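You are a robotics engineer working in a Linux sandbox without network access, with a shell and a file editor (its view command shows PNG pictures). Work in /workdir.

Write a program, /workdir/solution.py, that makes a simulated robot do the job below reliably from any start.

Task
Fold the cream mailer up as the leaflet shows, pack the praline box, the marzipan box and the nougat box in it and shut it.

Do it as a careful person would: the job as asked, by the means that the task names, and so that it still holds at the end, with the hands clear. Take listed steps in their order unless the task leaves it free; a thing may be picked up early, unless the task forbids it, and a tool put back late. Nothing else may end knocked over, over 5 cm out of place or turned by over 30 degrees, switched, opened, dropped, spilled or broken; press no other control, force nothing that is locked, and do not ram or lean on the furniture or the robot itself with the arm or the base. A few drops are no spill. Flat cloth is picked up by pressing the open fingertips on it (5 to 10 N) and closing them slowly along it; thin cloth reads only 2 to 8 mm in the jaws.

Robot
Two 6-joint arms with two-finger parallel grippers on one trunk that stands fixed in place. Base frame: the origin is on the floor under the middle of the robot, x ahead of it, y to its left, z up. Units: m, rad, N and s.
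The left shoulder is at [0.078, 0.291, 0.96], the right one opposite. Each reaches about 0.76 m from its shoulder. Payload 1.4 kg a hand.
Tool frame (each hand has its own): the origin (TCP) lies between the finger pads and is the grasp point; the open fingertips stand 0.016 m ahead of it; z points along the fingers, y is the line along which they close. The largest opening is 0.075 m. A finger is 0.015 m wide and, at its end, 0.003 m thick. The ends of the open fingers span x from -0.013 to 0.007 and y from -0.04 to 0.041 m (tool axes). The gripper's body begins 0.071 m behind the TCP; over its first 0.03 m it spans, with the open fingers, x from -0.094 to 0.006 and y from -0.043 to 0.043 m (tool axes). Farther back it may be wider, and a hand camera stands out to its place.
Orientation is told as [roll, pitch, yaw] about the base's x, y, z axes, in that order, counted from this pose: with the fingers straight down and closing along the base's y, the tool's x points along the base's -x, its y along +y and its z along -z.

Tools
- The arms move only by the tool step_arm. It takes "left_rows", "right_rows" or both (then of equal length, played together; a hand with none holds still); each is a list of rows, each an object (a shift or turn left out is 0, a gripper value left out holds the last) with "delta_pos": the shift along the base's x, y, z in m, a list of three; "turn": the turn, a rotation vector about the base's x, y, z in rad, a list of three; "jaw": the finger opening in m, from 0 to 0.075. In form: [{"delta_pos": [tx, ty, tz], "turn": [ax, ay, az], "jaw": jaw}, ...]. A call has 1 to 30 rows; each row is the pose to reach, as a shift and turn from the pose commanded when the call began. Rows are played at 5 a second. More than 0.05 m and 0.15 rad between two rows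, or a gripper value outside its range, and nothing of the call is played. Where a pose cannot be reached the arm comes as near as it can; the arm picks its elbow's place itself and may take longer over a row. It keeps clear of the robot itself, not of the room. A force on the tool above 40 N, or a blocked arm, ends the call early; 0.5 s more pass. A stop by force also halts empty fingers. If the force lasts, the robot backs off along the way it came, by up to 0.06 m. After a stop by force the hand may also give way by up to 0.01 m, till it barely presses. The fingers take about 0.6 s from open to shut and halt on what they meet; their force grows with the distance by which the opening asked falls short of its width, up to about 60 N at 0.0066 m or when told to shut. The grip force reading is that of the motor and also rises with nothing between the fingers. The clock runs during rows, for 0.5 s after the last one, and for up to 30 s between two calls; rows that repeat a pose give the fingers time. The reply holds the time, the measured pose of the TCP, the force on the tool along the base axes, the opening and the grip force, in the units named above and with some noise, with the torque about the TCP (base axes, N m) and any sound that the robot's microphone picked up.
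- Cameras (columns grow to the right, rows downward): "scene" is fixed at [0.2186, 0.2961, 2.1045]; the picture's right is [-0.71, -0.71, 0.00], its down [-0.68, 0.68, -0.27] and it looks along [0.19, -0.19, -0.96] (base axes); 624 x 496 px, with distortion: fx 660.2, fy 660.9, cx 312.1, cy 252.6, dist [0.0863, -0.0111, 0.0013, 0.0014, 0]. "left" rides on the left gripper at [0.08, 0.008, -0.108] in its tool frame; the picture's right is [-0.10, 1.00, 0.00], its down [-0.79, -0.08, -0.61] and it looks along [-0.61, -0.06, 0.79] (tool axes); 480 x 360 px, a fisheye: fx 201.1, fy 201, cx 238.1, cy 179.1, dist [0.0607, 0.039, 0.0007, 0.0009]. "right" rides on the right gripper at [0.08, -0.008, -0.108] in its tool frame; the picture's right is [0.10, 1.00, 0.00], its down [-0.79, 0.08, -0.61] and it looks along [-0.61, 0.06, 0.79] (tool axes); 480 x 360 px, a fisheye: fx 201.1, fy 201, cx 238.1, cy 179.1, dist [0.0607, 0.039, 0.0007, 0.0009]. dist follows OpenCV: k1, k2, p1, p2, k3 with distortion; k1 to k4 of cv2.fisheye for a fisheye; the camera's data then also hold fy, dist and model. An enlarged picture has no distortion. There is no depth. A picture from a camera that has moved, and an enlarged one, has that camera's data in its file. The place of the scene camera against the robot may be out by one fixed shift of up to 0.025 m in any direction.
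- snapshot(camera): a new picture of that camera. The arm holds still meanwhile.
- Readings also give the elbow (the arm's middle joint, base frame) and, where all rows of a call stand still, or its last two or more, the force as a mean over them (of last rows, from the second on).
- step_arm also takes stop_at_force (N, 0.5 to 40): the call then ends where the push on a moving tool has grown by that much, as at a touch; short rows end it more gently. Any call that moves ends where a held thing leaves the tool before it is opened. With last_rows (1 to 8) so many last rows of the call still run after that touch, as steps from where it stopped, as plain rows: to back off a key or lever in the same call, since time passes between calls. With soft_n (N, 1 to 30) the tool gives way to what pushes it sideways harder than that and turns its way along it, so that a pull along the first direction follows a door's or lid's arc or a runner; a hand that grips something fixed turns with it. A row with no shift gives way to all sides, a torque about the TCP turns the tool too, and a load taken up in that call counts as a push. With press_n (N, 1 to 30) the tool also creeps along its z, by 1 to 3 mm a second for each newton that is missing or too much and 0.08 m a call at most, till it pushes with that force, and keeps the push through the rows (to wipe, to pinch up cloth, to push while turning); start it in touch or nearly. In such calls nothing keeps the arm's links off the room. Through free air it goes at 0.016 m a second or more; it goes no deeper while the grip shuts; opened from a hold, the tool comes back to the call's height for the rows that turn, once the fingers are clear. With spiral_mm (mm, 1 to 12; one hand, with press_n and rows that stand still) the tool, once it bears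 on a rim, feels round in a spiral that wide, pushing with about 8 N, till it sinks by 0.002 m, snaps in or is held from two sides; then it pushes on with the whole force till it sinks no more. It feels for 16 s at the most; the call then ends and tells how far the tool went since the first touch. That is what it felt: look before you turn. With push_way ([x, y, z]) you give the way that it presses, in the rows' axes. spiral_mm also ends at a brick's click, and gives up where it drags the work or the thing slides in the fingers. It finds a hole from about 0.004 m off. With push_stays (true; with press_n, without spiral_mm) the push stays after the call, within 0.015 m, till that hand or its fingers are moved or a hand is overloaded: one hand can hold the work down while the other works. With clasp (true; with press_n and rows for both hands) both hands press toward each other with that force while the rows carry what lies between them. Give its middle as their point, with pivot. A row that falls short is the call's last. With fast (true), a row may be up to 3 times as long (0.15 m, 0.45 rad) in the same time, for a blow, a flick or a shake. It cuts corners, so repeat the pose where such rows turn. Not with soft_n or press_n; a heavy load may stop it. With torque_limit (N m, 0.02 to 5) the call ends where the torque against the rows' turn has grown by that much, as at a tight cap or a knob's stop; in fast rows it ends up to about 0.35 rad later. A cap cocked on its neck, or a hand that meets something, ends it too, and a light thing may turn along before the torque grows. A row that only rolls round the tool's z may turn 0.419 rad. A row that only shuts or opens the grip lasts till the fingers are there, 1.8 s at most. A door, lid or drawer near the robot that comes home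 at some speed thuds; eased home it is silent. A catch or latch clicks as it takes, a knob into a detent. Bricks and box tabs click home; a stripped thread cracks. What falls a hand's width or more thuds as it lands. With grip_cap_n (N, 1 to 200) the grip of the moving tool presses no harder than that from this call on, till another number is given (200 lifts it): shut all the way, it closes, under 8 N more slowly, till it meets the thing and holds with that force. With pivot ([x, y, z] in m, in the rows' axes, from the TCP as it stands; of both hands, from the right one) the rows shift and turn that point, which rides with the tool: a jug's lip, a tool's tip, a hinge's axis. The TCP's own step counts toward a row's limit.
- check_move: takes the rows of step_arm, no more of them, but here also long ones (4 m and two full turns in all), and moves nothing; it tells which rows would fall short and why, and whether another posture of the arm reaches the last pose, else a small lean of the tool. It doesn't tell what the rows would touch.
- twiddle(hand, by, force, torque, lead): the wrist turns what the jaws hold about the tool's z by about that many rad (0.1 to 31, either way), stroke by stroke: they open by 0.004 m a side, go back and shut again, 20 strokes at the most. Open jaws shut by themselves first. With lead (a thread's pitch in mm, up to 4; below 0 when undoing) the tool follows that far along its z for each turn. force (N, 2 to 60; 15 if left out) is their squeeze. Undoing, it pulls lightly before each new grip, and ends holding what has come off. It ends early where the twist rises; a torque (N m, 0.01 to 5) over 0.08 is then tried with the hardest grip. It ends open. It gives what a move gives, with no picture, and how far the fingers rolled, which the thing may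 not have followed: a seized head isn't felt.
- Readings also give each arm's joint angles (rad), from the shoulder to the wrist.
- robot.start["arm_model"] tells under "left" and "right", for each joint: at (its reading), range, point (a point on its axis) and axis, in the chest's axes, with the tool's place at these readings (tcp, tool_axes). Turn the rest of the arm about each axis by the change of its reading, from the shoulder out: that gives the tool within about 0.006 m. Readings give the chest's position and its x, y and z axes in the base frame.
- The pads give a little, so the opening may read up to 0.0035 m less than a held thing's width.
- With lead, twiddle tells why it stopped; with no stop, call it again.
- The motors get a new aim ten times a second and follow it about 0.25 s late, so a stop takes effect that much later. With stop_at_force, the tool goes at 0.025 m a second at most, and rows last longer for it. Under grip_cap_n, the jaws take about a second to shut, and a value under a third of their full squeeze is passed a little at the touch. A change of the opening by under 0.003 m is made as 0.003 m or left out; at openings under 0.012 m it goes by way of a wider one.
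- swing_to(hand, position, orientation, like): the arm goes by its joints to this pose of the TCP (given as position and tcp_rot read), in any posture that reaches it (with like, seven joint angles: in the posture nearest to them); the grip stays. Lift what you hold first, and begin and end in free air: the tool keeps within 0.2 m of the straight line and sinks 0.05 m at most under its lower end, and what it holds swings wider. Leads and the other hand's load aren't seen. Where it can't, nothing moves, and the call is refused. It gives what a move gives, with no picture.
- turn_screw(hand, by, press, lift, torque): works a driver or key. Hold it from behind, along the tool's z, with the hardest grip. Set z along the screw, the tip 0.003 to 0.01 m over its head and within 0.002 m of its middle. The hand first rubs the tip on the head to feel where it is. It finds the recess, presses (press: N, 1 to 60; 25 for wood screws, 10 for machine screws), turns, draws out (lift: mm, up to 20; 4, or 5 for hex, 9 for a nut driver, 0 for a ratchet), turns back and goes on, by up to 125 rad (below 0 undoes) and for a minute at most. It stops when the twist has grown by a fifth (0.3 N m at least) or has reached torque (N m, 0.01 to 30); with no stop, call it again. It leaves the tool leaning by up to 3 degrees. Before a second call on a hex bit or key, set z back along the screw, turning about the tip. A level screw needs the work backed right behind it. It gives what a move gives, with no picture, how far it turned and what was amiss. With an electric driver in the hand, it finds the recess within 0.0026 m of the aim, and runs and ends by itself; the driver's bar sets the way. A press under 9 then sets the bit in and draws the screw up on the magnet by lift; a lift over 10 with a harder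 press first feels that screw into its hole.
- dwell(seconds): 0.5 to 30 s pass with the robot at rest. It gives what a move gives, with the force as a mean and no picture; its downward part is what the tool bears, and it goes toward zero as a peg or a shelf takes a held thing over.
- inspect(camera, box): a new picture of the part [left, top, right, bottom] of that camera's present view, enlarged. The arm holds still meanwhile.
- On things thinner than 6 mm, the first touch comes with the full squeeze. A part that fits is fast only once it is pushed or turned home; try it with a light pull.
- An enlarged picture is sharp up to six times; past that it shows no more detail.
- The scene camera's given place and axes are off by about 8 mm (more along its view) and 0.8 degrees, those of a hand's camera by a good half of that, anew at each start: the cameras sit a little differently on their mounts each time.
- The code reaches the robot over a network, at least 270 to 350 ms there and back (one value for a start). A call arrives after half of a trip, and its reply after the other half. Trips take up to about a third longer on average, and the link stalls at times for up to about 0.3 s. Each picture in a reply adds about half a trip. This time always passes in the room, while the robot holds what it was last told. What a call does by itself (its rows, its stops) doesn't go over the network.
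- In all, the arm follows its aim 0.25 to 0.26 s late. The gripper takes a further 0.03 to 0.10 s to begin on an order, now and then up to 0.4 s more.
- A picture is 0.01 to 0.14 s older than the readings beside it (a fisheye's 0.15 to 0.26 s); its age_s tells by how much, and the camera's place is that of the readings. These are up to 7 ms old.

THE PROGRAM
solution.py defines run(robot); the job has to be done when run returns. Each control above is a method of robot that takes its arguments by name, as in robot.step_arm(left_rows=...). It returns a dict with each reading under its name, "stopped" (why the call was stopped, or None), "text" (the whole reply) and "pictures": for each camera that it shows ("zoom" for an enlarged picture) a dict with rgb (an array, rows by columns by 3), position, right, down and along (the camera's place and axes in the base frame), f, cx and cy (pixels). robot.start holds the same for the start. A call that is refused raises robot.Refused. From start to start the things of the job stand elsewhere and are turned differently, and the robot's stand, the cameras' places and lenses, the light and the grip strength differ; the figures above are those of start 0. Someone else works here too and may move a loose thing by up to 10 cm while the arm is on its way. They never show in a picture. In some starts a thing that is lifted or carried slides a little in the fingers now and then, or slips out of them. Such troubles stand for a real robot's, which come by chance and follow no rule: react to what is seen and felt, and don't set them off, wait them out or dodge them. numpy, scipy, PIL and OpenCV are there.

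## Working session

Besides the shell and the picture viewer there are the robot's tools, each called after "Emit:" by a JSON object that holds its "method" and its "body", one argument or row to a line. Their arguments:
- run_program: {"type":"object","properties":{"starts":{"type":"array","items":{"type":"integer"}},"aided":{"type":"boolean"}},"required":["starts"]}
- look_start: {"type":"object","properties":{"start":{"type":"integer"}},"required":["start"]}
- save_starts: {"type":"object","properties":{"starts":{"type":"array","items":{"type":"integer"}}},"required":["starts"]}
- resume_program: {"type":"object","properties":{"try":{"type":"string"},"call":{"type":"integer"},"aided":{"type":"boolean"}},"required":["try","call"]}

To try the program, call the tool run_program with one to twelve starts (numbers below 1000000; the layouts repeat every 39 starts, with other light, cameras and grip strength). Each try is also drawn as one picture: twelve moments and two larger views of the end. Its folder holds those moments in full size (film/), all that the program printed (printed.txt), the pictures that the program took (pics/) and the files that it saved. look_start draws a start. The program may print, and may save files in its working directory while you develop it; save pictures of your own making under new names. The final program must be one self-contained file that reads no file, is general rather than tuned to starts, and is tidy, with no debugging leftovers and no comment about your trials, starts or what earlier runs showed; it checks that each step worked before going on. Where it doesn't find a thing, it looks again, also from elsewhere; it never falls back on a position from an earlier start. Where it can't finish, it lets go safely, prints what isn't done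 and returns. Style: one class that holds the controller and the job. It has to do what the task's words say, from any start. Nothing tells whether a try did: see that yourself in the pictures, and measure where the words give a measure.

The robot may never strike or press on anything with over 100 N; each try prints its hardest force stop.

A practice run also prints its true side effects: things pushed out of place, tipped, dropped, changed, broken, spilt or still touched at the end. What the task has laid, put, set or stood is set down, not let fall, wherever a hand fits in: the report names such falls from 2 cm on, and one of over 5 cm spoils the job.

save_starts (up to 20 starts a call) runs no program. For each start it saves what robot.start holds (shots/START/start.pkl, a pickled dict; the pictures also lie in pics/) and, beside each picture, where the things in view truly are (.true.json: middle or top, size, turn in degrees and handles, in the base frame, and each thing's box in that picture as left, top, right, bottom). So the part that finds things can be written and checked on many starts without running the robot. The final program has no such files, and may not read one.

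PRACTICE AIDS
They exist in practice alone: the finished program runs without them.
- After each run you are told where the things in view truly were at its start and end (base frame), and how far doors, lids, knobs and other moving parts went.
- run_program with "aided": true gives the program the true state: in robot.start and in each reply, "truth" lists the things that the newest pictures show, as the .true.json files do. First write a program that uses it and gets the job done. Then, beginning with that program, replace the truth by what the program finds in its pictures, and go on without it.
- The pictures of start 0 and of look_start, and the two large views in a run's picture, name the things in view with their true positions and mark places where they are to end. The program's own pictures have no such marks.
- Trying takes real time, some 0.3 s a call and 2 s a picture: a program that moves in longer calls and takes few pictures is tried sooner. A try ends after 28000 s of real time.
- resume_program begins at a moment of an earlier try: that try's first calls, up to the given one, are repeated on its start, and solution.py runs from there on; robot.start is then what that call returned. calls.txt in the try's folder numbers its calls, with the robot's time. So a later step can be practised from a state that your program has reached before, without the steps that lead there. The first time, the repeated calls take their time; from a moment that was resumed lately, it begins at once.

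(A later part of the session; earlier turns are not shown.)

```bash
cd /workdir; ls; ls dev; wc -l dev/*.py solution.py
```

```text
dev
pics
runs
shots
solution.py
start0
__pycache__
cal.pkl
ctl.py
dry.py
exp.py
feas.py
job.py
layouts.pkl
layouts.py
lib.py
mont.py
plot.py
replay.py
vis.py
   58 dev/ctl.py
   87 dev/dry.py
   63 dev/exp.py
   21 dev/feas.py
  659 dev/job.py
   26 dev/layouts.py
  130 dev/lib.py
    9 dev/mont.py
   18 dev/plot.py
   35 dev/replay.py
  115 dev/vis.py
   33 solution.py
 1254 total
```

```bash
cd /workdir; sed -n 1,420p dev/job.py
```

```text
"""Fold the mailer as its leaflet shows, pack the three treat boxes and shut it."""
import cv2
import numpy as np
from scipy.spatial.transform import Rotation

HANDS = ("left", "right")
TABLE = 0.72
UP = np.array([0.0, 0.0, 1.0])
TIP = np.array([0.0, 0.0, 0.016])
DOWNWARD = np.diag([-1.0, 1.0, -1.0])
JOINTS = [0, 1, 3, 4, 5, 6]
STIFFNESS = np.array([80.0, 80.0, 80.0, 12.0, 10.0, 10.0])
FRICTION_LAG = np.array([4.0, 13.0, 8.0, 10.0, 9.0, 7.0]) * 1e-3
UNSEEN_GIVE = np.array([0.0, 0.0, 0.0, 0.01, 0.01, 0.01])
HALF_CARD = 0.0015
CREASE_MOMENT = 1.0


def turn(vector):
    return cv2.Rodrigues(np.asarray(vector, float))[0]


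def turn_of(matrix):
    return Rotation.from_matrix(matrix).as_rotvec()


def unit(vector):
    return vector / np.linalg.norm(vector, axis=-1, keepdims=True)


def sind(angle):
    return np.sin(np.radians(angle))


def cosd(angle):
    return np.cos(np.radians(angle))


def make_panels():
    """The blank in mm, u to the right and v toward the lid: parent, hinge point, hinge axis, outline."""
    def whole(half):
        return half + [(-u, v) for u, v in half[::-1]]

    notch = [(11 * cosd(a), -117.8 + 11 * sind(a)) for a in (0, 30, 60)]
    tuck = [(73.5, 221.2), (73.5, 258.4), (71.8, 266.6), (67, 273.9), (59.6, 278.8), (51.3, 280.4)]
    ear = [(85, 57.8), (133.1, 57.8), (137.2, 62), (137.2, 100), (111.7, 114.3), (85, 115.6)]
    outer = [(88.3, 54.3), (95, 56), (153, 56), (153, -56), (95, -56), (88.3, -54.3)]
    top = [(151.3, 52), (158.1, 52), (158.1, -52), (151.3, -52)]
    inner = [(158.1, 51.6), (221.7, 48.6), (221.7, -48.6), (158.1, -51.6)]
    wing = [(77, 120.6), (85.7, 121.8), (95, 125.2), (105.2, 131.6), (115.6, 141.5), (125, 153),
            (132.9, 165.3), (132.9, 197.3), (77, 217.3)]
    panels = {
        "floor": (None, (0, 0), (1, 0), whole([(88.3, -54), (88.3, 54)])),
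        "front": ("floor", (0, -54), (-1, 0), whole([(86.7, -54), (86.7, -117.8)] + notch)),
        "back": ("floor", (0, 54), (1, 0), whole([(86.7, 54), (86.7, 118)])),
        "lid": ("back", (0, 117.4), (1, 0), whole([(78.7, 117.4), (78.7, 222.8)])),
        "tuck": ("lid", (0, 221.2), (1, 0), whole(tuck)),
    }
    for s, side in ((1, "right"), (-1, "left")):
        for name, parent, hinge, outline, flip in (
                ("front ear", "front", 85, ear, -1), ("back ear", "back", 85, ear, 1),
                ("outer", "floor", 88.3, outer, 1), ("top", side + " outer", 151.3, top, 1),
                ("inner", side + " top", 158.1, inner, 1), ("wing", "lid", 77, wing, 1)):
            panels[side + " " + name] = (parent, (s * hinge, 0), (0, -s), [(s * u, flip * v) for u, v in outline])
    return panels


def raster(outlines, holes=()):
    mask = np.zeros((860, 920), np.uint8)
    for value, shapes in ((1, outlines), (0, holes)):
        for shape in shapes:
            cv2.fillPoly(mask, [np.int32((np.array(shape) + [230, 130]) * 32)], value, shift=4)
    return mask


def covered(mask, uv, *index):
    row = np.clip(np.rint(uv[..., 1] * 2000 + 260), 0, 859).astype(int)
    col = np.clip(np.rint(uv[..., 0] * 2000 + 460), 0, 919).astype(int)
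    return mask[index + (row, col)] > 0


def make_edges():
    """Points along the cut edges: panel, place, direction along the edge and direction out of the card."""
    found = []
    for k, outline in [(k, PANELS[name][3]) for k, name in enumerate(NAMES)] + [(0, slot) for slot in SLOTS]:
        corners = np.array(outline, float) / 1000
        for a, b in zip(corners, np.roll(corners, -1, 0)):
            along, count = unit(b - a), round(np.linalg.norm(b - a) / 0.0035)
            for i in range(count):
                point = a + (b - a) * (i + 0.5) / count
                for out in (along[::-1] * (1, -1), along[::-1] * (-1, 1)):
                    if covered(BLANK, point - 0.0012 * out) and not covered(BLANK, point + 0.0009 * out):
                        found.append((k, *point, 0, *along, 0, *out, 0))
    found = np.array(found)
    return found[:, 0].astype(int), found[:, 1:4], found[:, 4:7], found[:, 7:10]


PANELS = make_panels()
NAMES = list(PANELS)
SLOTS = [[(a * u, b * v) for u, v in ((80.6, 17), (85.6, 17), (85.6, 40.2), (80.6, 40.2))]
         for a in (1, -1) for b in (1, -1)]
MASKS = np.array([raster([PANELS[name][3]]) for name in NAMES])
BLANK = raster([PANELS[name][3] for name in NAMES], SLOTS)
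EDGE_PANEL, EDGE_POINT, EDGE_ALONG, EDGE_OUT = make_edges()

# What is estimated: each arm's errors (joint offsets, shift and tilt of its base, twist of its camera,
# and the small turn and shift that differ from pose to pose), the mailer's place and each crease's angle.
ARM = {"left": slice(0, 21), "right": slice(21, 42)}
ARM_SPREAD = np.array([0.012, 0.02, 0.02, 0.05, 0.02, 0.06] + [0.007] * 3 + [0.012] * 3 + [0.004] * 3
                      + [0.003] * 3 + [0.001] * 3)
PLACE = slice(42, 45)
FOLD = slice(45, 45 + len(NAMES))
CARRIES = np.eye(len(NAMES), dtype=bool)
for child in range(len(NAMES) - 1, 0, -1):
    CARRIES[NAMES.index(PANELS[NAMES[child]][0])] |= CARRIES[child]


def project(view, points):
    local = (points - view["place"]) @ view["axes"]
    x, y, z = np.moveaxis(local, -1, 0)
    k = view.get("dist")
    if view.get("model") == "fisheye":
        r = np.hypot(x, y) + 1e-12
        t = np.arctan2(r, z)
        gain = t * (1 + k[0] * t ** 2 + k[1] * t ** 4 + k[2] * t ** 6 + k[3] * t ** 8) / r
        x, y = x * gain, y * gain
    else:
        x, y = x / np.maximum(z, 1e-3), y / np.maximum(z, 1e-3)
        if k is not None:
            r2 = np.minimum(x * x + y * y, 2.0)
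            gain = 1 + k[0] * r2 + k[1] * r2 ** 2 + k[4] * r2 ** 3
            x, y = (x * gain + 2 * k[2] * x * y + k[3] * (r2 + 2 * x * x),
                    y * gain + k[2] * (r2 + 2 * y * y) + 2 * k[3] * x * y)
    return np.stack([view["f"] * x + view["cx"], view.get("fy", view["f"]) * y + view["cy"]], -1)


def sample(image, pixels):
    grid = np.ascontiguousarray(pixels, np.float32).reshape(len(pixels), -1, 2)
    values = cv2.remap(image, grid, None, cv2.INTER_LINEAR, borderMode=cv2.BORDER_REPLICATE)
    return values.reshape(pixels.shape[:-1] + image.shape[2:])


class GiveUp(Exception):
    pass


class MailerJob:
    def __init__(self, robot):
        self.robot = robot
        self.reading = robot.start
        self.state = np.zeros(FOLD.stop)
        self.cov = np.diag(np.r_[ARM_SPREAD, ARM_SPREAD, 1.0, 1.0, 1.0, np.full(len(NAMES), 1e-4)] ** 2)
        self.chain, self.mount, self.lens = {}, {}, {}
        self.sent, self.last, self.jaw, self.trim = {}, {}, {}, {}
        self.lag = {hand: np.array([FRICTION_LAG, FRICTION_LAG]) for hand in HANDS}
        for hand in HANDS:
            self.learn_arm(hand)
            self.resync(hand)

    # ---- the arms ----

    def learn_arm(self, hand):
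        start = self.robot.start
        model, picture = start["arm_model"][hand], start["pictures"][hand]
        chest = np.array(start["chest position"])
        self.chain[hand] = dict(
            at=np.array(model["at"])[JOINTS], limits=np.array(model["range"])[JOINTS],
            points=np.array(model["point"])[JOINTS] + chest, axes=unit(np.array(model["axis"])[JOINTS]),
            tcp=np.array(model["tcp"]) + chest, tool=turn(turn_of(np.array(model["tool_axes"]).T)),
            rest=np.array([0.6 if hand == "left" else -0.6, 0.5, 1.2, 0.8, 1.57, 0.0]))
        place, axes = self.read_pose(hand)
        camera = np.c_[picture["right"], picture["down"], picture["along"]]
        self.mount[hand] = self.lens[hand] = (axes.T @ (picture["position"] - place), turn(turn_of(axes.T @ camera)))

    def read_pose(self, hand):
        axes = Rotation.from_euler("xyz", self.reading[hand + "_tcp_rot"]).as_matrix() @ DOWNWARD
        return np.array(self.reading[hand + "_position"]), axes

    def read_joints(self, hand):
        guess = np.array(self.reading[hand + "_joint angles"])[JOINTS]
        return self.inverse(hand, *self.read_pose(hand), guess)[0]

    def forward(self, hand, q):
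        chain = self.chain[hand]
        rot, shift, points, axes = np.eye(3), np.zeros(3), [], []
        for point, axis, angle in zip(chain["points"], chain["axes"], q - chain["at"]):
            points.append(rot @ point + shift)
            axes.append(rot @ axis)
            rot = rot @ turn(axis * angle)
            shift = points[-1] - rot @ point
        return rot @ chain["tcp"] + shift, rot @ chain["tool"], np.array(points), np.array(axes)

    def inverse(self, hand, place, axes, q):
        limits = self.chain[hand]["limits"]
        for _ in range(40):
            here, rot, points, hinges = self.forward(hand, q)
            error = np.r_[place - here, 0.2 * cv2.Rodrigues(axes @ rot.T)[0].ravel()]
            if np.abs(error).max() < 1e-5:
                break
            jac = np.r_[np.cross(hinges, here - points).T, 0.2 * hinges.T]
            step = jac.T @ np.linalg.solve(jac @ jac.T + 1e-5 * np.eye(6), error)
            q = np.clip(q + step * min(1, 0.4 / np.abs(step).max()), limits[:, 0] - 0.1, limits[:, 1] + 0.1)
        return q, np.linalg.norm(error)

    def sag(self, hand, q):
        """How far the wrist hangs under the hand's weight without its motors telling."""
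        place, axes, points, hinges = self.forward(hand, q)
        return UNSEEN_GIVE * (np.cross(hinges, place + axes @ (-0.03, 0, -0.12) - points) @ (-11 * UP))

    def true_pose(self, hand, q, state=None):
        errors = (self.state if state is None else state)[ARM[hand]]
        place, axes = self.forward(hand, q + errors[:6] + self.sag(hand, q))[:2]
        base, tilt = self.chain[hand]["points"][0], turn(errors[9:12])
        tip = base + tilt @ (place + axes @ TIP - base) + errors[6:9] + errors[18:]
        axes = turn(errors[15:18]) @ tilt @ axes
        return tip - axes @ TIP, axes

    def joints_for(self, hand, place, axes, guess):
        """The readings at which the tool truly has this pose, and whether the arm gets there."""
        errors, limits = self.state[ARM[hand]], self.chain[hand]["limits"]
        base, tilt = self.chain[hand]["points"][0], turn(errors[9:12])
        tip = base + tilt.T @ (place + axes @ TIP - errors[6:9] - errors[18:] - base)
        axes = tilt.T @ turn(-errors[15:18]) @ axes
        q, miss = self.inverse(hand, tip - axes @ TIP, axes, guess + errors[:6])
        q = q - errors[:6] - self.sag(hand, q)
        return q, miss < 1e-3 and (q > limits[:, 0] + 0.02).all() and (q < limits[:, 1] - 0.02).all()

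    def pose(self, hand):
        return self.true_pose(hand, self.read_joints(hand))

    def resync(self, hand):
        self.sent[hand] = self.read_pose(hand)
        self.last[hand] = dict(q=self.read_joints(hand), jaw=self.reading[hand + "_width"], at=TIP, load=np.zeros(6),
                               way=np.zeros(6))
        self.jaw[hand], self.trim[hand] = self.last[hand]["jaw"], np.zeros(6)

    def plan(self, hand, aims, pace):
        """Rows of joint readings that lead through the aims: straight lines, or by the joints for a swing."""
        rows = [self.last[hand]]
        for aim in aims:
            old = rows[-1]
            place, axes = self.true_pose(hand, old["q"])
            at, load, jaw = aim.get("at", TIP), aim.get("load", np.zeros(6)), aim.get("jaw", old["jaw"])
            start = place + axes @ at
            end, twist = aim.get("point", start), turn_of(aim.get("axes", axes) @ axes.T)
            step = aim.get("pace", pace) / 1000
            count = max(np.linalg.norm(end - start) / step, np.linalg.norm(twist) / min(0.11, 0.03 + 4 * step),
                        np.linalg.norm((load - old["load"])[:3]) / 3, aim.get("rows", 1))
            if aim.get("swing"):
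                goal = self.reach(hand, end - aim["axes"] @ at, aim["axes"], self.chain[hand]["rest"])
                count = max(count, np.abs(goal - old["q"]) @ (14, 14, 10, 5, 5, 3) / 1.5, np.abs(goal - old["q"]).max() * 10)
            count = int(np.ceil(count - 1e-6))
            parts = np.arange(1, count + 1) / count
            if aim is aims[-1] and np.linalg.norm(end - start) / count > 0.007:
                parts = np.r_[parts[:-1], 1 - 0.4 / count, 1 - 0.12 / count, 1]
            for part in parts:
                if aim.get("swing"):
                    q = old["q"] + part * (goal - old["q"])
                else:
                    rot = turn(twist * part) @ axes
                    q = self.reach(hand, start + (end - start) * part - rot @ at, rot, rows[-1]["q"])
                rows.append(dict(q=q, at=at, load=old["load"] + (load - old["load"]) * part, folds=aim.get("folds", {}),
                                 jaw=old["jaw"] + (jaw - old["jaw"]) * part if aim.get("ease") else jaw,
                                 way=np.clip(rows[-1]["way"] + (q - rows[-1]["q"]) / 0.0015, -1, 1)))
        return rows

    def reach(self, hand, place, axes, guess):
        q, possible = self.joints_for(hand, place, axes, guess)
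        if not possible:
            raise GiveUp(f"the {hand} hand cannot reach {np.round(place, 3)} {np.round(q, 2)}")
        return q

    def leverage(self, hand, row):
        """How the row's tool point shifts and turns with each joint."""
        place, axes, points, hinges = self.forward(hand, row["q"])
        return np.c_[np.cross(hinges, place + axes @ row["at"] - points), hinges]

    def command(self, hand, row):
        """The pose to ask for so that the soft joints come to the row's readings and push with its load."""
        lag = row["way"] * np.where(row["way"] > 0, *self.lag[hand])
        q = row["q"] + self.leverage(hand, row) @ row["load"] / STIFFNESS + lag + self.trim[hand]
        limits = self.chain[hand]["limits"]
        return self.forward(hand, np.clip(q, limits[:, 0] + 0.01, limits[:, 1] - 0.01))[:2]

    def move(self, ways, pace=30, trimmed=False, **options):
        """Play each hand's aims; pace is the longest step of a row in mm. False if the arms were stopped."""
        plans = {hand: self.plan(hand, aims, pace) for hand, aims in ways.items()}
        length, poses, steps = max(map(len, plans.values())), dict(self.sent), []
        for hand, rows in plans.items():
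            rows += rows[-1:] * (length - len(rows))
            self.trim[hand] = self.trim[hand] * trimmed
        for i in range(1, length):
            before, poses = poses, {hand: self.command(hand, rows[i]) for hand, rows in plans.items()}
            gaps = {hand: (poses[hand][0] - before[hand][0], turn_of(poses[hand][1] @ before[hand][1].T)) for hand in plans}
            parts = 1 + int(max(max(np.linalg.norm(shift) / 0.046, np.linalg.norm(twist) / 0.14) for shift, twist in gaps.values()))
            for part in np.arange(1, parts + 1) / parts:
                steps.append({hand: (before[hand][0] + part * shift, turn(part * twist) @ before[hand][1], plans[hand][i])
                              for hand, (shift, twist) in gaps.items()})
        steps.append(steps[-1])
        return all(self.play(steps[first:first + 30], options) for first in range(0, len(steps), 30))

    def travel(self, ways, pace=30):
        """Move through free air, and learn from where the joints come to rest how much they stick."""
        before = {hand: self.last[hand]["q"] for hand in ways}
        if not self.move(ways, pace):
            return False
        for hand in ways:
            row = self.last[hand]
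            short = (row["q"] - self.read_joints(hand)) * row["way"]
            for j in np.flatnonzero(((row["q"] - before[hand]) * row["way"] > 0.04) & (np.abs(row["way"]) == 1)):
                shares = (0.4, 0.2) if row["way"][j] > 0 else (0.2, 0.4)
                self.lag[hand][:, j] = np.clip(self.lag[hand][:, j] + np.multiply(shares, np.clip(short[j], -0.01, 0.01)), 0, 0.03)
        return True

    def correct(self, hand, firm=None):
        """Trim the commands by what the joints fall short, except along a firm contact. Gives the miss in mm."""
        row = self.last[hand]
        short, lever = row["q"] - self.read_joints(hand), self.leverage(hand, row)[:, :3]
        if firm is not None:
            torque = lever @ firm
            short -= torque / STIFFNESS * (torque @ short) / (torque @ (torque / STIFFNESS))
        self.trim[hand] = np.clip(self.trim[hand] + short, -3 / STIFFNESS - 0.01, 3 / STIFFNESS + 0.01)
        return np.linalg.norm(short @ lever) * 1000

    def steer(self, hand, aims, chunk=3, pace=8, within=2.0, tries=3, trimmed=False):
        """Lead one hand through the aims in short stretches, correcting it by its readings."""
        for first in range(0, len(aims), chunk):
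            stretch = aims[first:first + chunk]
            if not self.move({hand: stretch}, pace, trimmed or first > 0):
                return False
            miss = self.correct(hand, stretch[-1].get("firm"))
        for _ in range(tries):
            if miss < within:
                break
            if not self.move({hand: [dict(aims[-1], swing=False, rows=1)]}, pace, True):
                return False
            miss = self.correct(hand, aims[-1].get("firm"))
        return True

    def play(self, steps, options):
        calls = {}
        for hand in steps[0]:
            (origin, basis), calls[hand + "_rows"] = self.sent[hand], []
            for place, axes, row in (step[hand] for step in steps):
                order = dict(delta_pos=(place - origin).tolist(), turn=turn_of(axes @ basis.T).tolist())
                if abs(row["jaw"] - self.jaw[hand]) >= 0.003:
                    order["jaw"] = self.jaw[hand] = float(row["jaw"])
                calls[hand + "_rows"].append(order)
                self.sent[hand], self.last[hand] = (place, axes), dict(row, folds={})
                self.set_folds(row.get("folds", {}))
        self.reading = self.robot.step_arm(**calls, **options)
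        halted = [hand for hand in steps[0] if self.reading["stopped"] or f"{hand} hand out of reach" in self.reading["text"]]
        for hand in halted:
            self.resync(hand)
        return not halted

    # ---- the mailer's own frame: mm, u to its right, v toward its lid, heights above the table ----

    def fold(self, name):
        return np.degrees(self.state[FOLD][NAMES.index(name)])

    def set_folds(self, folds):
        for name, angle in folds.items():
            self.state[FOLD][NAMES.index(name)] = np.radians(angle)

    def basis(self):
        return turn(UP * self.state[PLACE][2])

    def world(self, point):
        return np.r_[self.state[PLACE][:2], TABLE] + self.basis() @ point / 1000

    def local(self, point):
        return (point - np.r_[self.state[PLACE][:2], TABLE]) @ self.basis() * 1000

    @staticmethod
    def attitude(heading=0.0, lean_u=0.0, lean_v=0.0):
        """Fingers down with the camera in front, turned by the heading, then the wrist leant toward u and v."""
        down = np.array([[0.0, -1.0, 0.0], [-1.0, 0.0, 0.0], [0.0, 0.0, -1.0]])
        return turn(np.radians([-lean_v, lean_u, 0])) @ turn(UP * np.radians(heading)) @ down

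    def aim(self, point, axes=None, jaw=None, force=(0, 0, 0), torque=(0, 0, 0), at=(0, 0, 16), **more):
        """A waypoint: the tool's point `at` is to be at this point and exert this force and torque."""
        basis = self.basis()
        more.update(point=self.world(point), at=np.array(at) / 1000, load=np.r_[basis @ force, basis @ torque])
        if axes is not None:
            more["axes"] = basis @ axes
        if "firm" in more:
            more["firm"] = basis @ more["firm"]
        if jaw is not None:
            more["jaw"] = jaw / 1000
        return more

    # ---- seeing ----

    def frames(self, state=None):
        """Rotation and shift that carry each panel from the flat drawing to where it is."""
        state = self.state if state is None else state
        x, y, yaw = state[PLACE]
        rots, shifts = [turn(UP * yaw)], [np.array([x, y, TABLE + HALF_CARD])]
        for name, angle in zip(NAMES[1:], state[FOLD][1:]):
            parent, hinge, axis, _ = PANELS[name]
            k, hinge, fold = NAMES.index(parent), np.r_[hinge, 0] / 1000, turn(np.r_[axis, 0] * angle)
            rots.append(rots[k] @ fold)
            shifts.append(shifts[k] + rots[k] @ (hinge - fold @ hinge))
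        return np.array(rots), np.array(shifts)

    def make_view(self, camera, picture):
        view = dict(picture, hand=camera if camera in HANDS else None, place=np.array(picture["position"]),
                    axes=turn(turn_of(np.c_[picture["right"], picture["down"], picture["along"]])))
        view["smooth"] = cv2.GaussianBlur(picture["rgb"].astype(np.float32), (0, 0), 0.7)
        if view["hand"]:
            axes = view["axes"] @ self.mount[camera][1].T
            view["q"] = self.inverse(camera, view["place"] - axes @ self.mount[camera][0], axes, self.last[camera]["q"])[0]
            view["jaw"] = self.reading[camera + "_width"]
            view["place"], view["axes"] = self.camera_pose(view, self.state)
        return view

    def snap(self, camera):
        return self.make_view(camera, self.robot.snapshot(camera=camera)["pictures"][camera])
```

```bash
cd /workdir; sed -n 420,660p dev/job.py
```

```text
    def camera_pose(self, view, state):
        hand = view["hand"]
        place, axes = self.true_pose(hand, view["q"], state)
        twisted = axes @ turn(state[ARM[hand]][12:15])
        return place + axes @ TIP + twisted @ (self.lens[hand][0] - TIP), twisted @ self.lens[hand][1]

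    def seat_camera(self, hand, views):
        """Find how the camera sits on the hand from the outline of the open fingers."""
        outline = []
        for s in (1, -1):
            outline += [(6.5, s * (37.5 + np.interp(z, (-40, -11, 16), (18.6, 6.6, 1.9))), z, 0, s, 0.3)
                        for z in range(13, -41, -2)]
            outline += [(np.interp(z, (-21, 0, 16), (-31.6, -18.1, -4.6)), s * 37.5, z, 0, -s, 0)
                        for z in np.arange(13, -21, -1.5)]
            outline += [(6.5, s * y, 14.5, 0, 0, 1) for y in (38.2, 38.5, 38.8, 39.1)]
        points, outward = np.split(np.array(outline) / 1000, 2, axis=1)
        image = np.mean([view["smooth"].max(2) for view in views], 0)
        prior, change = 1 / np.array([0.005] * 3 + [0.004] * 3) ** 2, np.zeros(6)

        def seated(change):
            return self.mount[hand][0] + change[3:], turn(change[:3]) @ self.mount[hand][1]

        def pixels(change, points):
            return project(dict(views[0], **dict(zip(("place", "axes"), seated(change)))), points)

        shifts = np.stack(np.meshgrid(*[np.arange(-0.018, 0.0181, 0.0015)] * 3), -1).reshape(-1, 1, 3)
        inner, outer = (np.log(sample(image, pixels(change, points + d * outward - shifts)) + 15) for d in (-1.5, 1.5))
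        change[3:] = shifts[np.argmax(np.minimum(outer - inner, 0.5).mean(1))]
        for reach in (4, 3, 2, 2):
            seen = pixels(change, points)
            normal, steps = unit(pixels(change, points + outward) - seen), np.arange(-reach - 1, reach + 1.1, 0.25)
            line = sample(image, seen[:, None] + steps[:, None] * normal[:, None])
            rise, steps = line[:, 8:] - line[:, :-8], steps[4:-4]
            best = np.argmax(rise / np.sqrt(line[:, :-8] + 20) * np.exp(-0.5 * (steps / (reach + 1)) ** 2), 1)
            found, clear, scale = seen + steps[best, None] * normal, rise.max(1) > 20, max(reach / 4, 0.4)
            for _ in range(3):
                miss, *nudged = [((pixels(change + d, points) - found) * normal).sum(1)
                                 for d in np.r_[np.zeros((1, 6)), np.eye(6) * 1e-5]]
                jac, weight = (nudged - miss) / 1e-5, clear / (1 + (miss / scale) ** 2) ** 2 / scale ** 2 / 6
                change -= np.linalg.solve(jac * weight @ jac.T + np.diag(prior), jac @ (weight * miss) + prior * change)
        self.lens[hand] = seated(change)
        return np.mean(clear & (np.abs(miss) < 1))

    def edge_points(self, rots, shifts, eye, pick=slice(None)):
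        """The cut edges on the faces that the eye sees, with their directions along and out of the card."""
        rot = rots[EDGE_PANEL[pick]]
        points, along, out = (np.einsum("nij,nj->ni", rot, a[pick]) for a in (EDGE_POINT, EDGE_ALONG, EDGE_OUT))
        points += shifts[EDGE_PANEL[pick]]
        face = rot[:, :, 2] * np.sign(np.einsum("ni,ni->n", rot[:, :, 2], eye - points))[:, None]
        return points + HALF_CARD * face, along, out, face

    @staticmethod
    def crossings(rots, shifts, eye, points):
        """For each panel and point, how far along the line from the eye to the point the panel is met."""
        origin = np.einsum("kji,kj->ki", rots, eye - shifts)[:, None]
        rays = np.einsum("kji,nj->kni", rots, points - eye)
        far = -origin[..., 2] / np.where(np.abs(rays[..., 2]) < 1e-9, 1e-9, rays[..., 2])
        inside = covered(MASKS, origin[..., :2] + far[..., None] * rays[..., :2], np.arange(len(rots))[:, None])
        return np.where(inside & (far > 0), far, np.inf)

    def match_edges(self, view, state, reach):
        rots, shifts = self.frames(state)
        points, along, out, _ = self.edge_points(rots, shifts, view["place"])
        met = self.crossings(rots, shifts, view["place"], points)
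        met[EDGE_PANEL, np.arange(len(points))] = np.inf
        seen = project(view, points)
        normal = unit((project(view, points + 0.001 * along) - seen)[:, ::-1] * (1, -1))
        side = ((project(view, points + 0.001 * out) - seen) * normal).sum(1)
        normal *= np.sign(side)[:, None]
        rows, cols = view["rgb"].shape[:2]
        pick = np.flatnonzero((met.min(0) > 0.99) & (seen > 3).all(1) & (seen < (cols - 4, rows - 4)).all(1)
                              & (np.abs(side) > 0.12))
        if len(pick) == 0:
            return pick, seen[pick], normal[pick], 0
        steps = np.arange(-reach - 2, reach + 2.1, 0.5)
        line = sample(view["smooth"], seen[pick, None] + steps[:, None] * normal[pick, None])
        blue, steps, index = line[..., 2], steps[2:-2], np.arange(len(pick))
        drop = blue[:, :-4] - blue[:, 4:]
        pale = (blue[:, :-4] + 4) / (line[:, :-4, 0] + 8) > 0.5
        strength = drop / (blue[:, :-4] + 15) * pale
        best = np.clip(np.argmax(strength * np.exp(-0.5 * (steps / (reach + 1)) ** 2), 1), 1, len(steps) - 2)
        for _ in range(2):
            best = np.clip(best + np.argmax([drop[index, best + d] for d in (-1, 0, 1)], 0) - 1, 1, len(steps) - 2)
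        a, b, c = (drop[index, best + d] for d in (-1, 0, 1))
        offset = steps[best] + 0.5 * np.clip(0.5 * (a - c) / np.minimum(a - 2 * b + c, -1e-3), -1, 1)
        good = strength[index, best] > 0.12
        return pick[good], (seen[pick] + offset[:, None] * normal[pick])[good], normal[pick][good], len(pick)

    def edge_system(self, view, state, match):
        """Distances of the model's edges from the matched ones in pixels, and their derivatives."""
        pick, found, normal, _ = match
        rots, shifts = self.frames(state)
        points = self.edge_points(rots, shifts, view["place"], pick)[0]
        seen = project(view, points)
        slope = np.stack([((project(view, points + d) - seen) * normal).sum(1) for d in np.eye(3) * 1e-5], 1) / 1e-5
        jac = np.zeros((len(pick), len(state)))
        jac[:, PLACE] = np.c_[slope[:, :2], np.cross(points - shifts[0], slope)[:, 2]]
        for k, name in enumerate(NAMES[1:], 1):
            hinge = rots[k] @ np.r_[PANELS[name][1], 0] / 1000 + shifts[k]
            axis = rots[k] @ np.r_[PANELS[name][2], 0]
            jac[:, FOLD.start + k] = np.cross(points - hinge, slope) @ axis * CARRIES[k][EDGE_PANEL[pick]]
        jac[:, ARM[view["hand"]]] = -np.c_[np.cross(points - view["place"], slope), slope] @ view["twists"]
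        return ((seen - found) * normal).sum(1), jac

    def camera_twists(self, view, state):
        place, axes = self.camera_pose(view, state)
        moved = [self.camera_pose(view, state + d) for d in np.eye(len(state))[ARM[view["hand"]]] * 1e-4]
        return np.array([np.r_[cv2.Rodrigues(r @ axes.T)[0].ravel(), p - place] for p, r in moved]).T / 1e-4

    def loosen(self, shift=0.0, yaw=0.0, **folds):
        """Allow for what may have moved since the last picture, in mm and degrees."""
        spread = np.zeros(len(self.state))
        spread[PLACE] = shift / 1000, shift / 1000, np.radians(yaw)
        self.cov += np.diag(spread ** 2)

    def track(self, views, reaches=(8, 5, 3, 2, 2)):
        """Refine the whole estimate on these pictures; gives the share of the expected edges that fit."""
        mean, cov = self.state.copy(), self.cov.copy()
        for view in views:
            block = np.arange(len(mean))[ARM[view["hand"]]]
            mean[block[15:]] = cov[block[15:]] = cov[:, block[15:]] = 0
            cov[block, block] += (ARM_SPREAD * np.where(np.arange(21) < 15, 0.02, 1)) ** 2
        state, prior = mean.copy(), np.linalg.inv(cov)
        for reach in reaches:
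            for view in views:
                view["place"], view["axes"] = self.camera_pose(view, state)
                view["twists"] = self.camera_twists(view, state)
            matches, scale = [self.match_edges(view, state, reach) for view in views], max(reach / 4, 0.6)
            for _ in range(3):
                info, pull, misses = prior.copy(), prior @ (state - mean), []
                for view, match in zip(views, matches):
                    view["place"], view["axes"] = self.camera_pose(view, state)
                    miss, jac = self.edge_system(view, state, match)
                    weight = 1 / (1 + (miss / scale) ** 2) ** 2 / (2.5 * scale) ** 2
                    info += jac.T * weight @ jac
                    pull += jac.T @ (weight * miss)
                    misses.append(miss)
                state -= np.linalg.solve(info, pull)
        self.state, self.cov = state, np.linalg.inv(info)
        return (np.abs(np.concatenate(misses)) < 1).sum() / max(1, sum(match[3] for match in matches))

    def top_view(self, view, height, pitch):
        """The picture as a map of the level plane at this height, and where the map is seen."""
        xs, ys = np.arange(0.06, 0.86, pitch), np.arange(-0.56, 0.72, pitch)
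        points = np.stack(np.broadcast_arrays(xs[None], ys[:, None], height), -1)
        pixels, rays = project(view, points), unit(points - view["place"])
        rows, cols = view["rgb"].shape[:2]
        seen = (rays @ view["axes"][:, 2] > 0.35) & (rays[..., 2] < -0.3)
        seen &= (pixels > 1).all(-1) & (pixels < (cols - 2, rows - 2)).all(-1)
        return sample(view["smooth"], pixels), seen, points

    def search_blank(self, view):
        """Best match of the blank's outline with the pale card on the wood: score and place."""
        pitch, size = 0.005, 65
        colour, seen, points = self.top_view(view, TABLE, pitch)
        pale = np.log((colour[..., 2] + 6) / (colour[..., 0] + 6))
        seen &= colour.max(-1) > 60
        if seen.sum() < 2000:
            return 0.0, np.zeros(3)
        low, high = np.percentile(pale[seen], (20, 85))
        middle = low + max(0.5 * (high - low), 0.3)
        evidence = np.float32(np.clip((pale - middle) / 0.15, -1, 1) * seen)
        evidence = cv2.copyMakeBorder(evidence, size, size, size, size, cv2.BORDER_CONSTANT)
        offsets = np.stack(np.meshgrid(*[np.arange(-size, size + 1) * pitch] * 2), -1)
        best = (0.0, np.zeros(3))
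        for yaw in np.radians(np.arange(-180, 180, 4)):
            card = np.uint8(covered(BLANK, offsets @ turn(UP * yaw)[:2, :2]))
            around = cv2.dilate(card, np.ones((11, 11))) - card
            rim = card - cv2.erode(card, np.ones((11, 11)))
            inside = cv2.matchTemplate(evidence, np.float32((card + 2 * rim) / (card + 2 * rim).sum()), cv2.TM_CCORR)
            outside = cv2.matchTemplate(evidence, np.float32(around / around.sum()), cv2.TM_CCORR)
            score = np.maximum(inside, 0) * np.maximum(-outside, 0)
            row, col = np.unravel_index(score.argmax(), score.shape)
            if score[row, col] > best[0]:
                best = (float(score[row, col]), np.r_[points[row, col, :2], yaw])
        return best

    # ---- ways of handling the card ----

    def panel(self, name, folds):
        """Rotation and shift (mm) of a panel in the mailer's frame, were these creases at these angles."""
        state = self.state.copy()
        state[PLACE] = 0
        for crease, angle in folds.items():
            state[FOLD][NAMES.index(crease)] = np.radians(angle)
        rots, shifts = self.frames(state)
        return rots[NAMES.index(name)], (shifts[NAMES.index(name)] - TABLE * UP) * 1000

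    def effort(self, point, folds, bends):
        """The least force and torque at the point that put these shares of their yield moments on the creases."""
        rows, moments = [], []
        for name, share in bends.items():
            _, hinge, axis, outline = PANELS[name]
            rot, shift = self.panel(name, folds)
            length = np.ptp(np.array(outline) @ axis) / 1000
            axis, lever = rot @ np.r_[axis, 0], (point - rot @ np.r_[hinge, 0] - shift) / 1000
            rows.append(np.r_[np.cross(axis, lever), 0.1 * axis])
            moments.append(share * CREASE_MOMENT * length)
        load = np.linalg.lstsq(np.array(rows), np.array(moments), rcond=1e-3)[0]
        return dict(force=load[:3], torque=0.1 * load[3:])

    def on_panel(self, name, spot, grip, folds, bends=None, **more):
        """An aim that rides with a panel: spot and grip are the tool's place and axes on the flat blank."""
        rot, shift = self.panel(name, folds)
        point = rot @ spot + shift
        if bends:
            more.update(self.effort(point, folds, bends))
        return self.aim(point, rot @ grip, folds=folds, **more)

    def carry(self, name, spot, grip, start, end, bends, step=6):
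        count = max(1, int(np.ceil(max(abs(end[k] - start[k]) for k in end) / step)))
        return [self.on_panel(name, spot, grip, {k: start[k] + (end.get(k, start[k]) - start[k]) * i / count for k in start}, bends)
                for i in range(1, count + 1)]

    @staticmethod
    def grip(into, camera, slant=0.0):
        """Tool axes for pinching flat card: fingers along `into`, turned by slant away from the camera's side."""
        into, camera = np.r_[into, 0.0], np.r_[camera, 0.0]
        x, z = cosd(slant) * camera + sind(slant) * into, cosd(slant) * into - sind(slant) * camera
        return np.c_[x, np.cross(z, x), z]

    def hold(self, hand, spot, axes, force=18):
        spot = np.r_[spot, 4.0]
        return [self.aim(spot + 12 * UP, axes, 0), self.aim(spot, force=-force * UP, pace=4)]

    def edge_lift(self, hinge, out, length, axes, angle, name, push=8.0, lift=2.0):
        """Aims that press one fingertip against a flat panel's cut edge and raise the panel by friction."""
        hinge, out = np.r_[hinge, 1.5], np.r_[out, 0.0]
        at = (0, -2 * np.sign(axes[:, 1] @ out), 16)
        beside = hinge + (length + 7) * out
        come = [self.aim(beside + 25 * UP, axes, 0, at=at)]
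        work = [self.aim(beside - UP, force=-2 * UP, at=at, pace=5),
                self.aim(hinge + length * out - UP, force=-push * out - UP, at=at, pace=3)]
        for a in np.linspace(0, angle, int(angle / 5) + 1)[1:]:
            along, across = cosd(a) * out + sind(a) * UP, cosd(a) * UP - sind(a) * out
            work.append(self.aim(hinge + length * along - UP, force=lift * across - push * along, at=at, pace=3, firm=along, folds={name: a}))
        leave = [self.aim(hinge + (length + 4) * along, at=at, pace=5),
                 self.aim(hinge + (length + 10) * out + (length + 5) * UP, at=at, folds={name: angle - 22})]
        return come, work, leave
```

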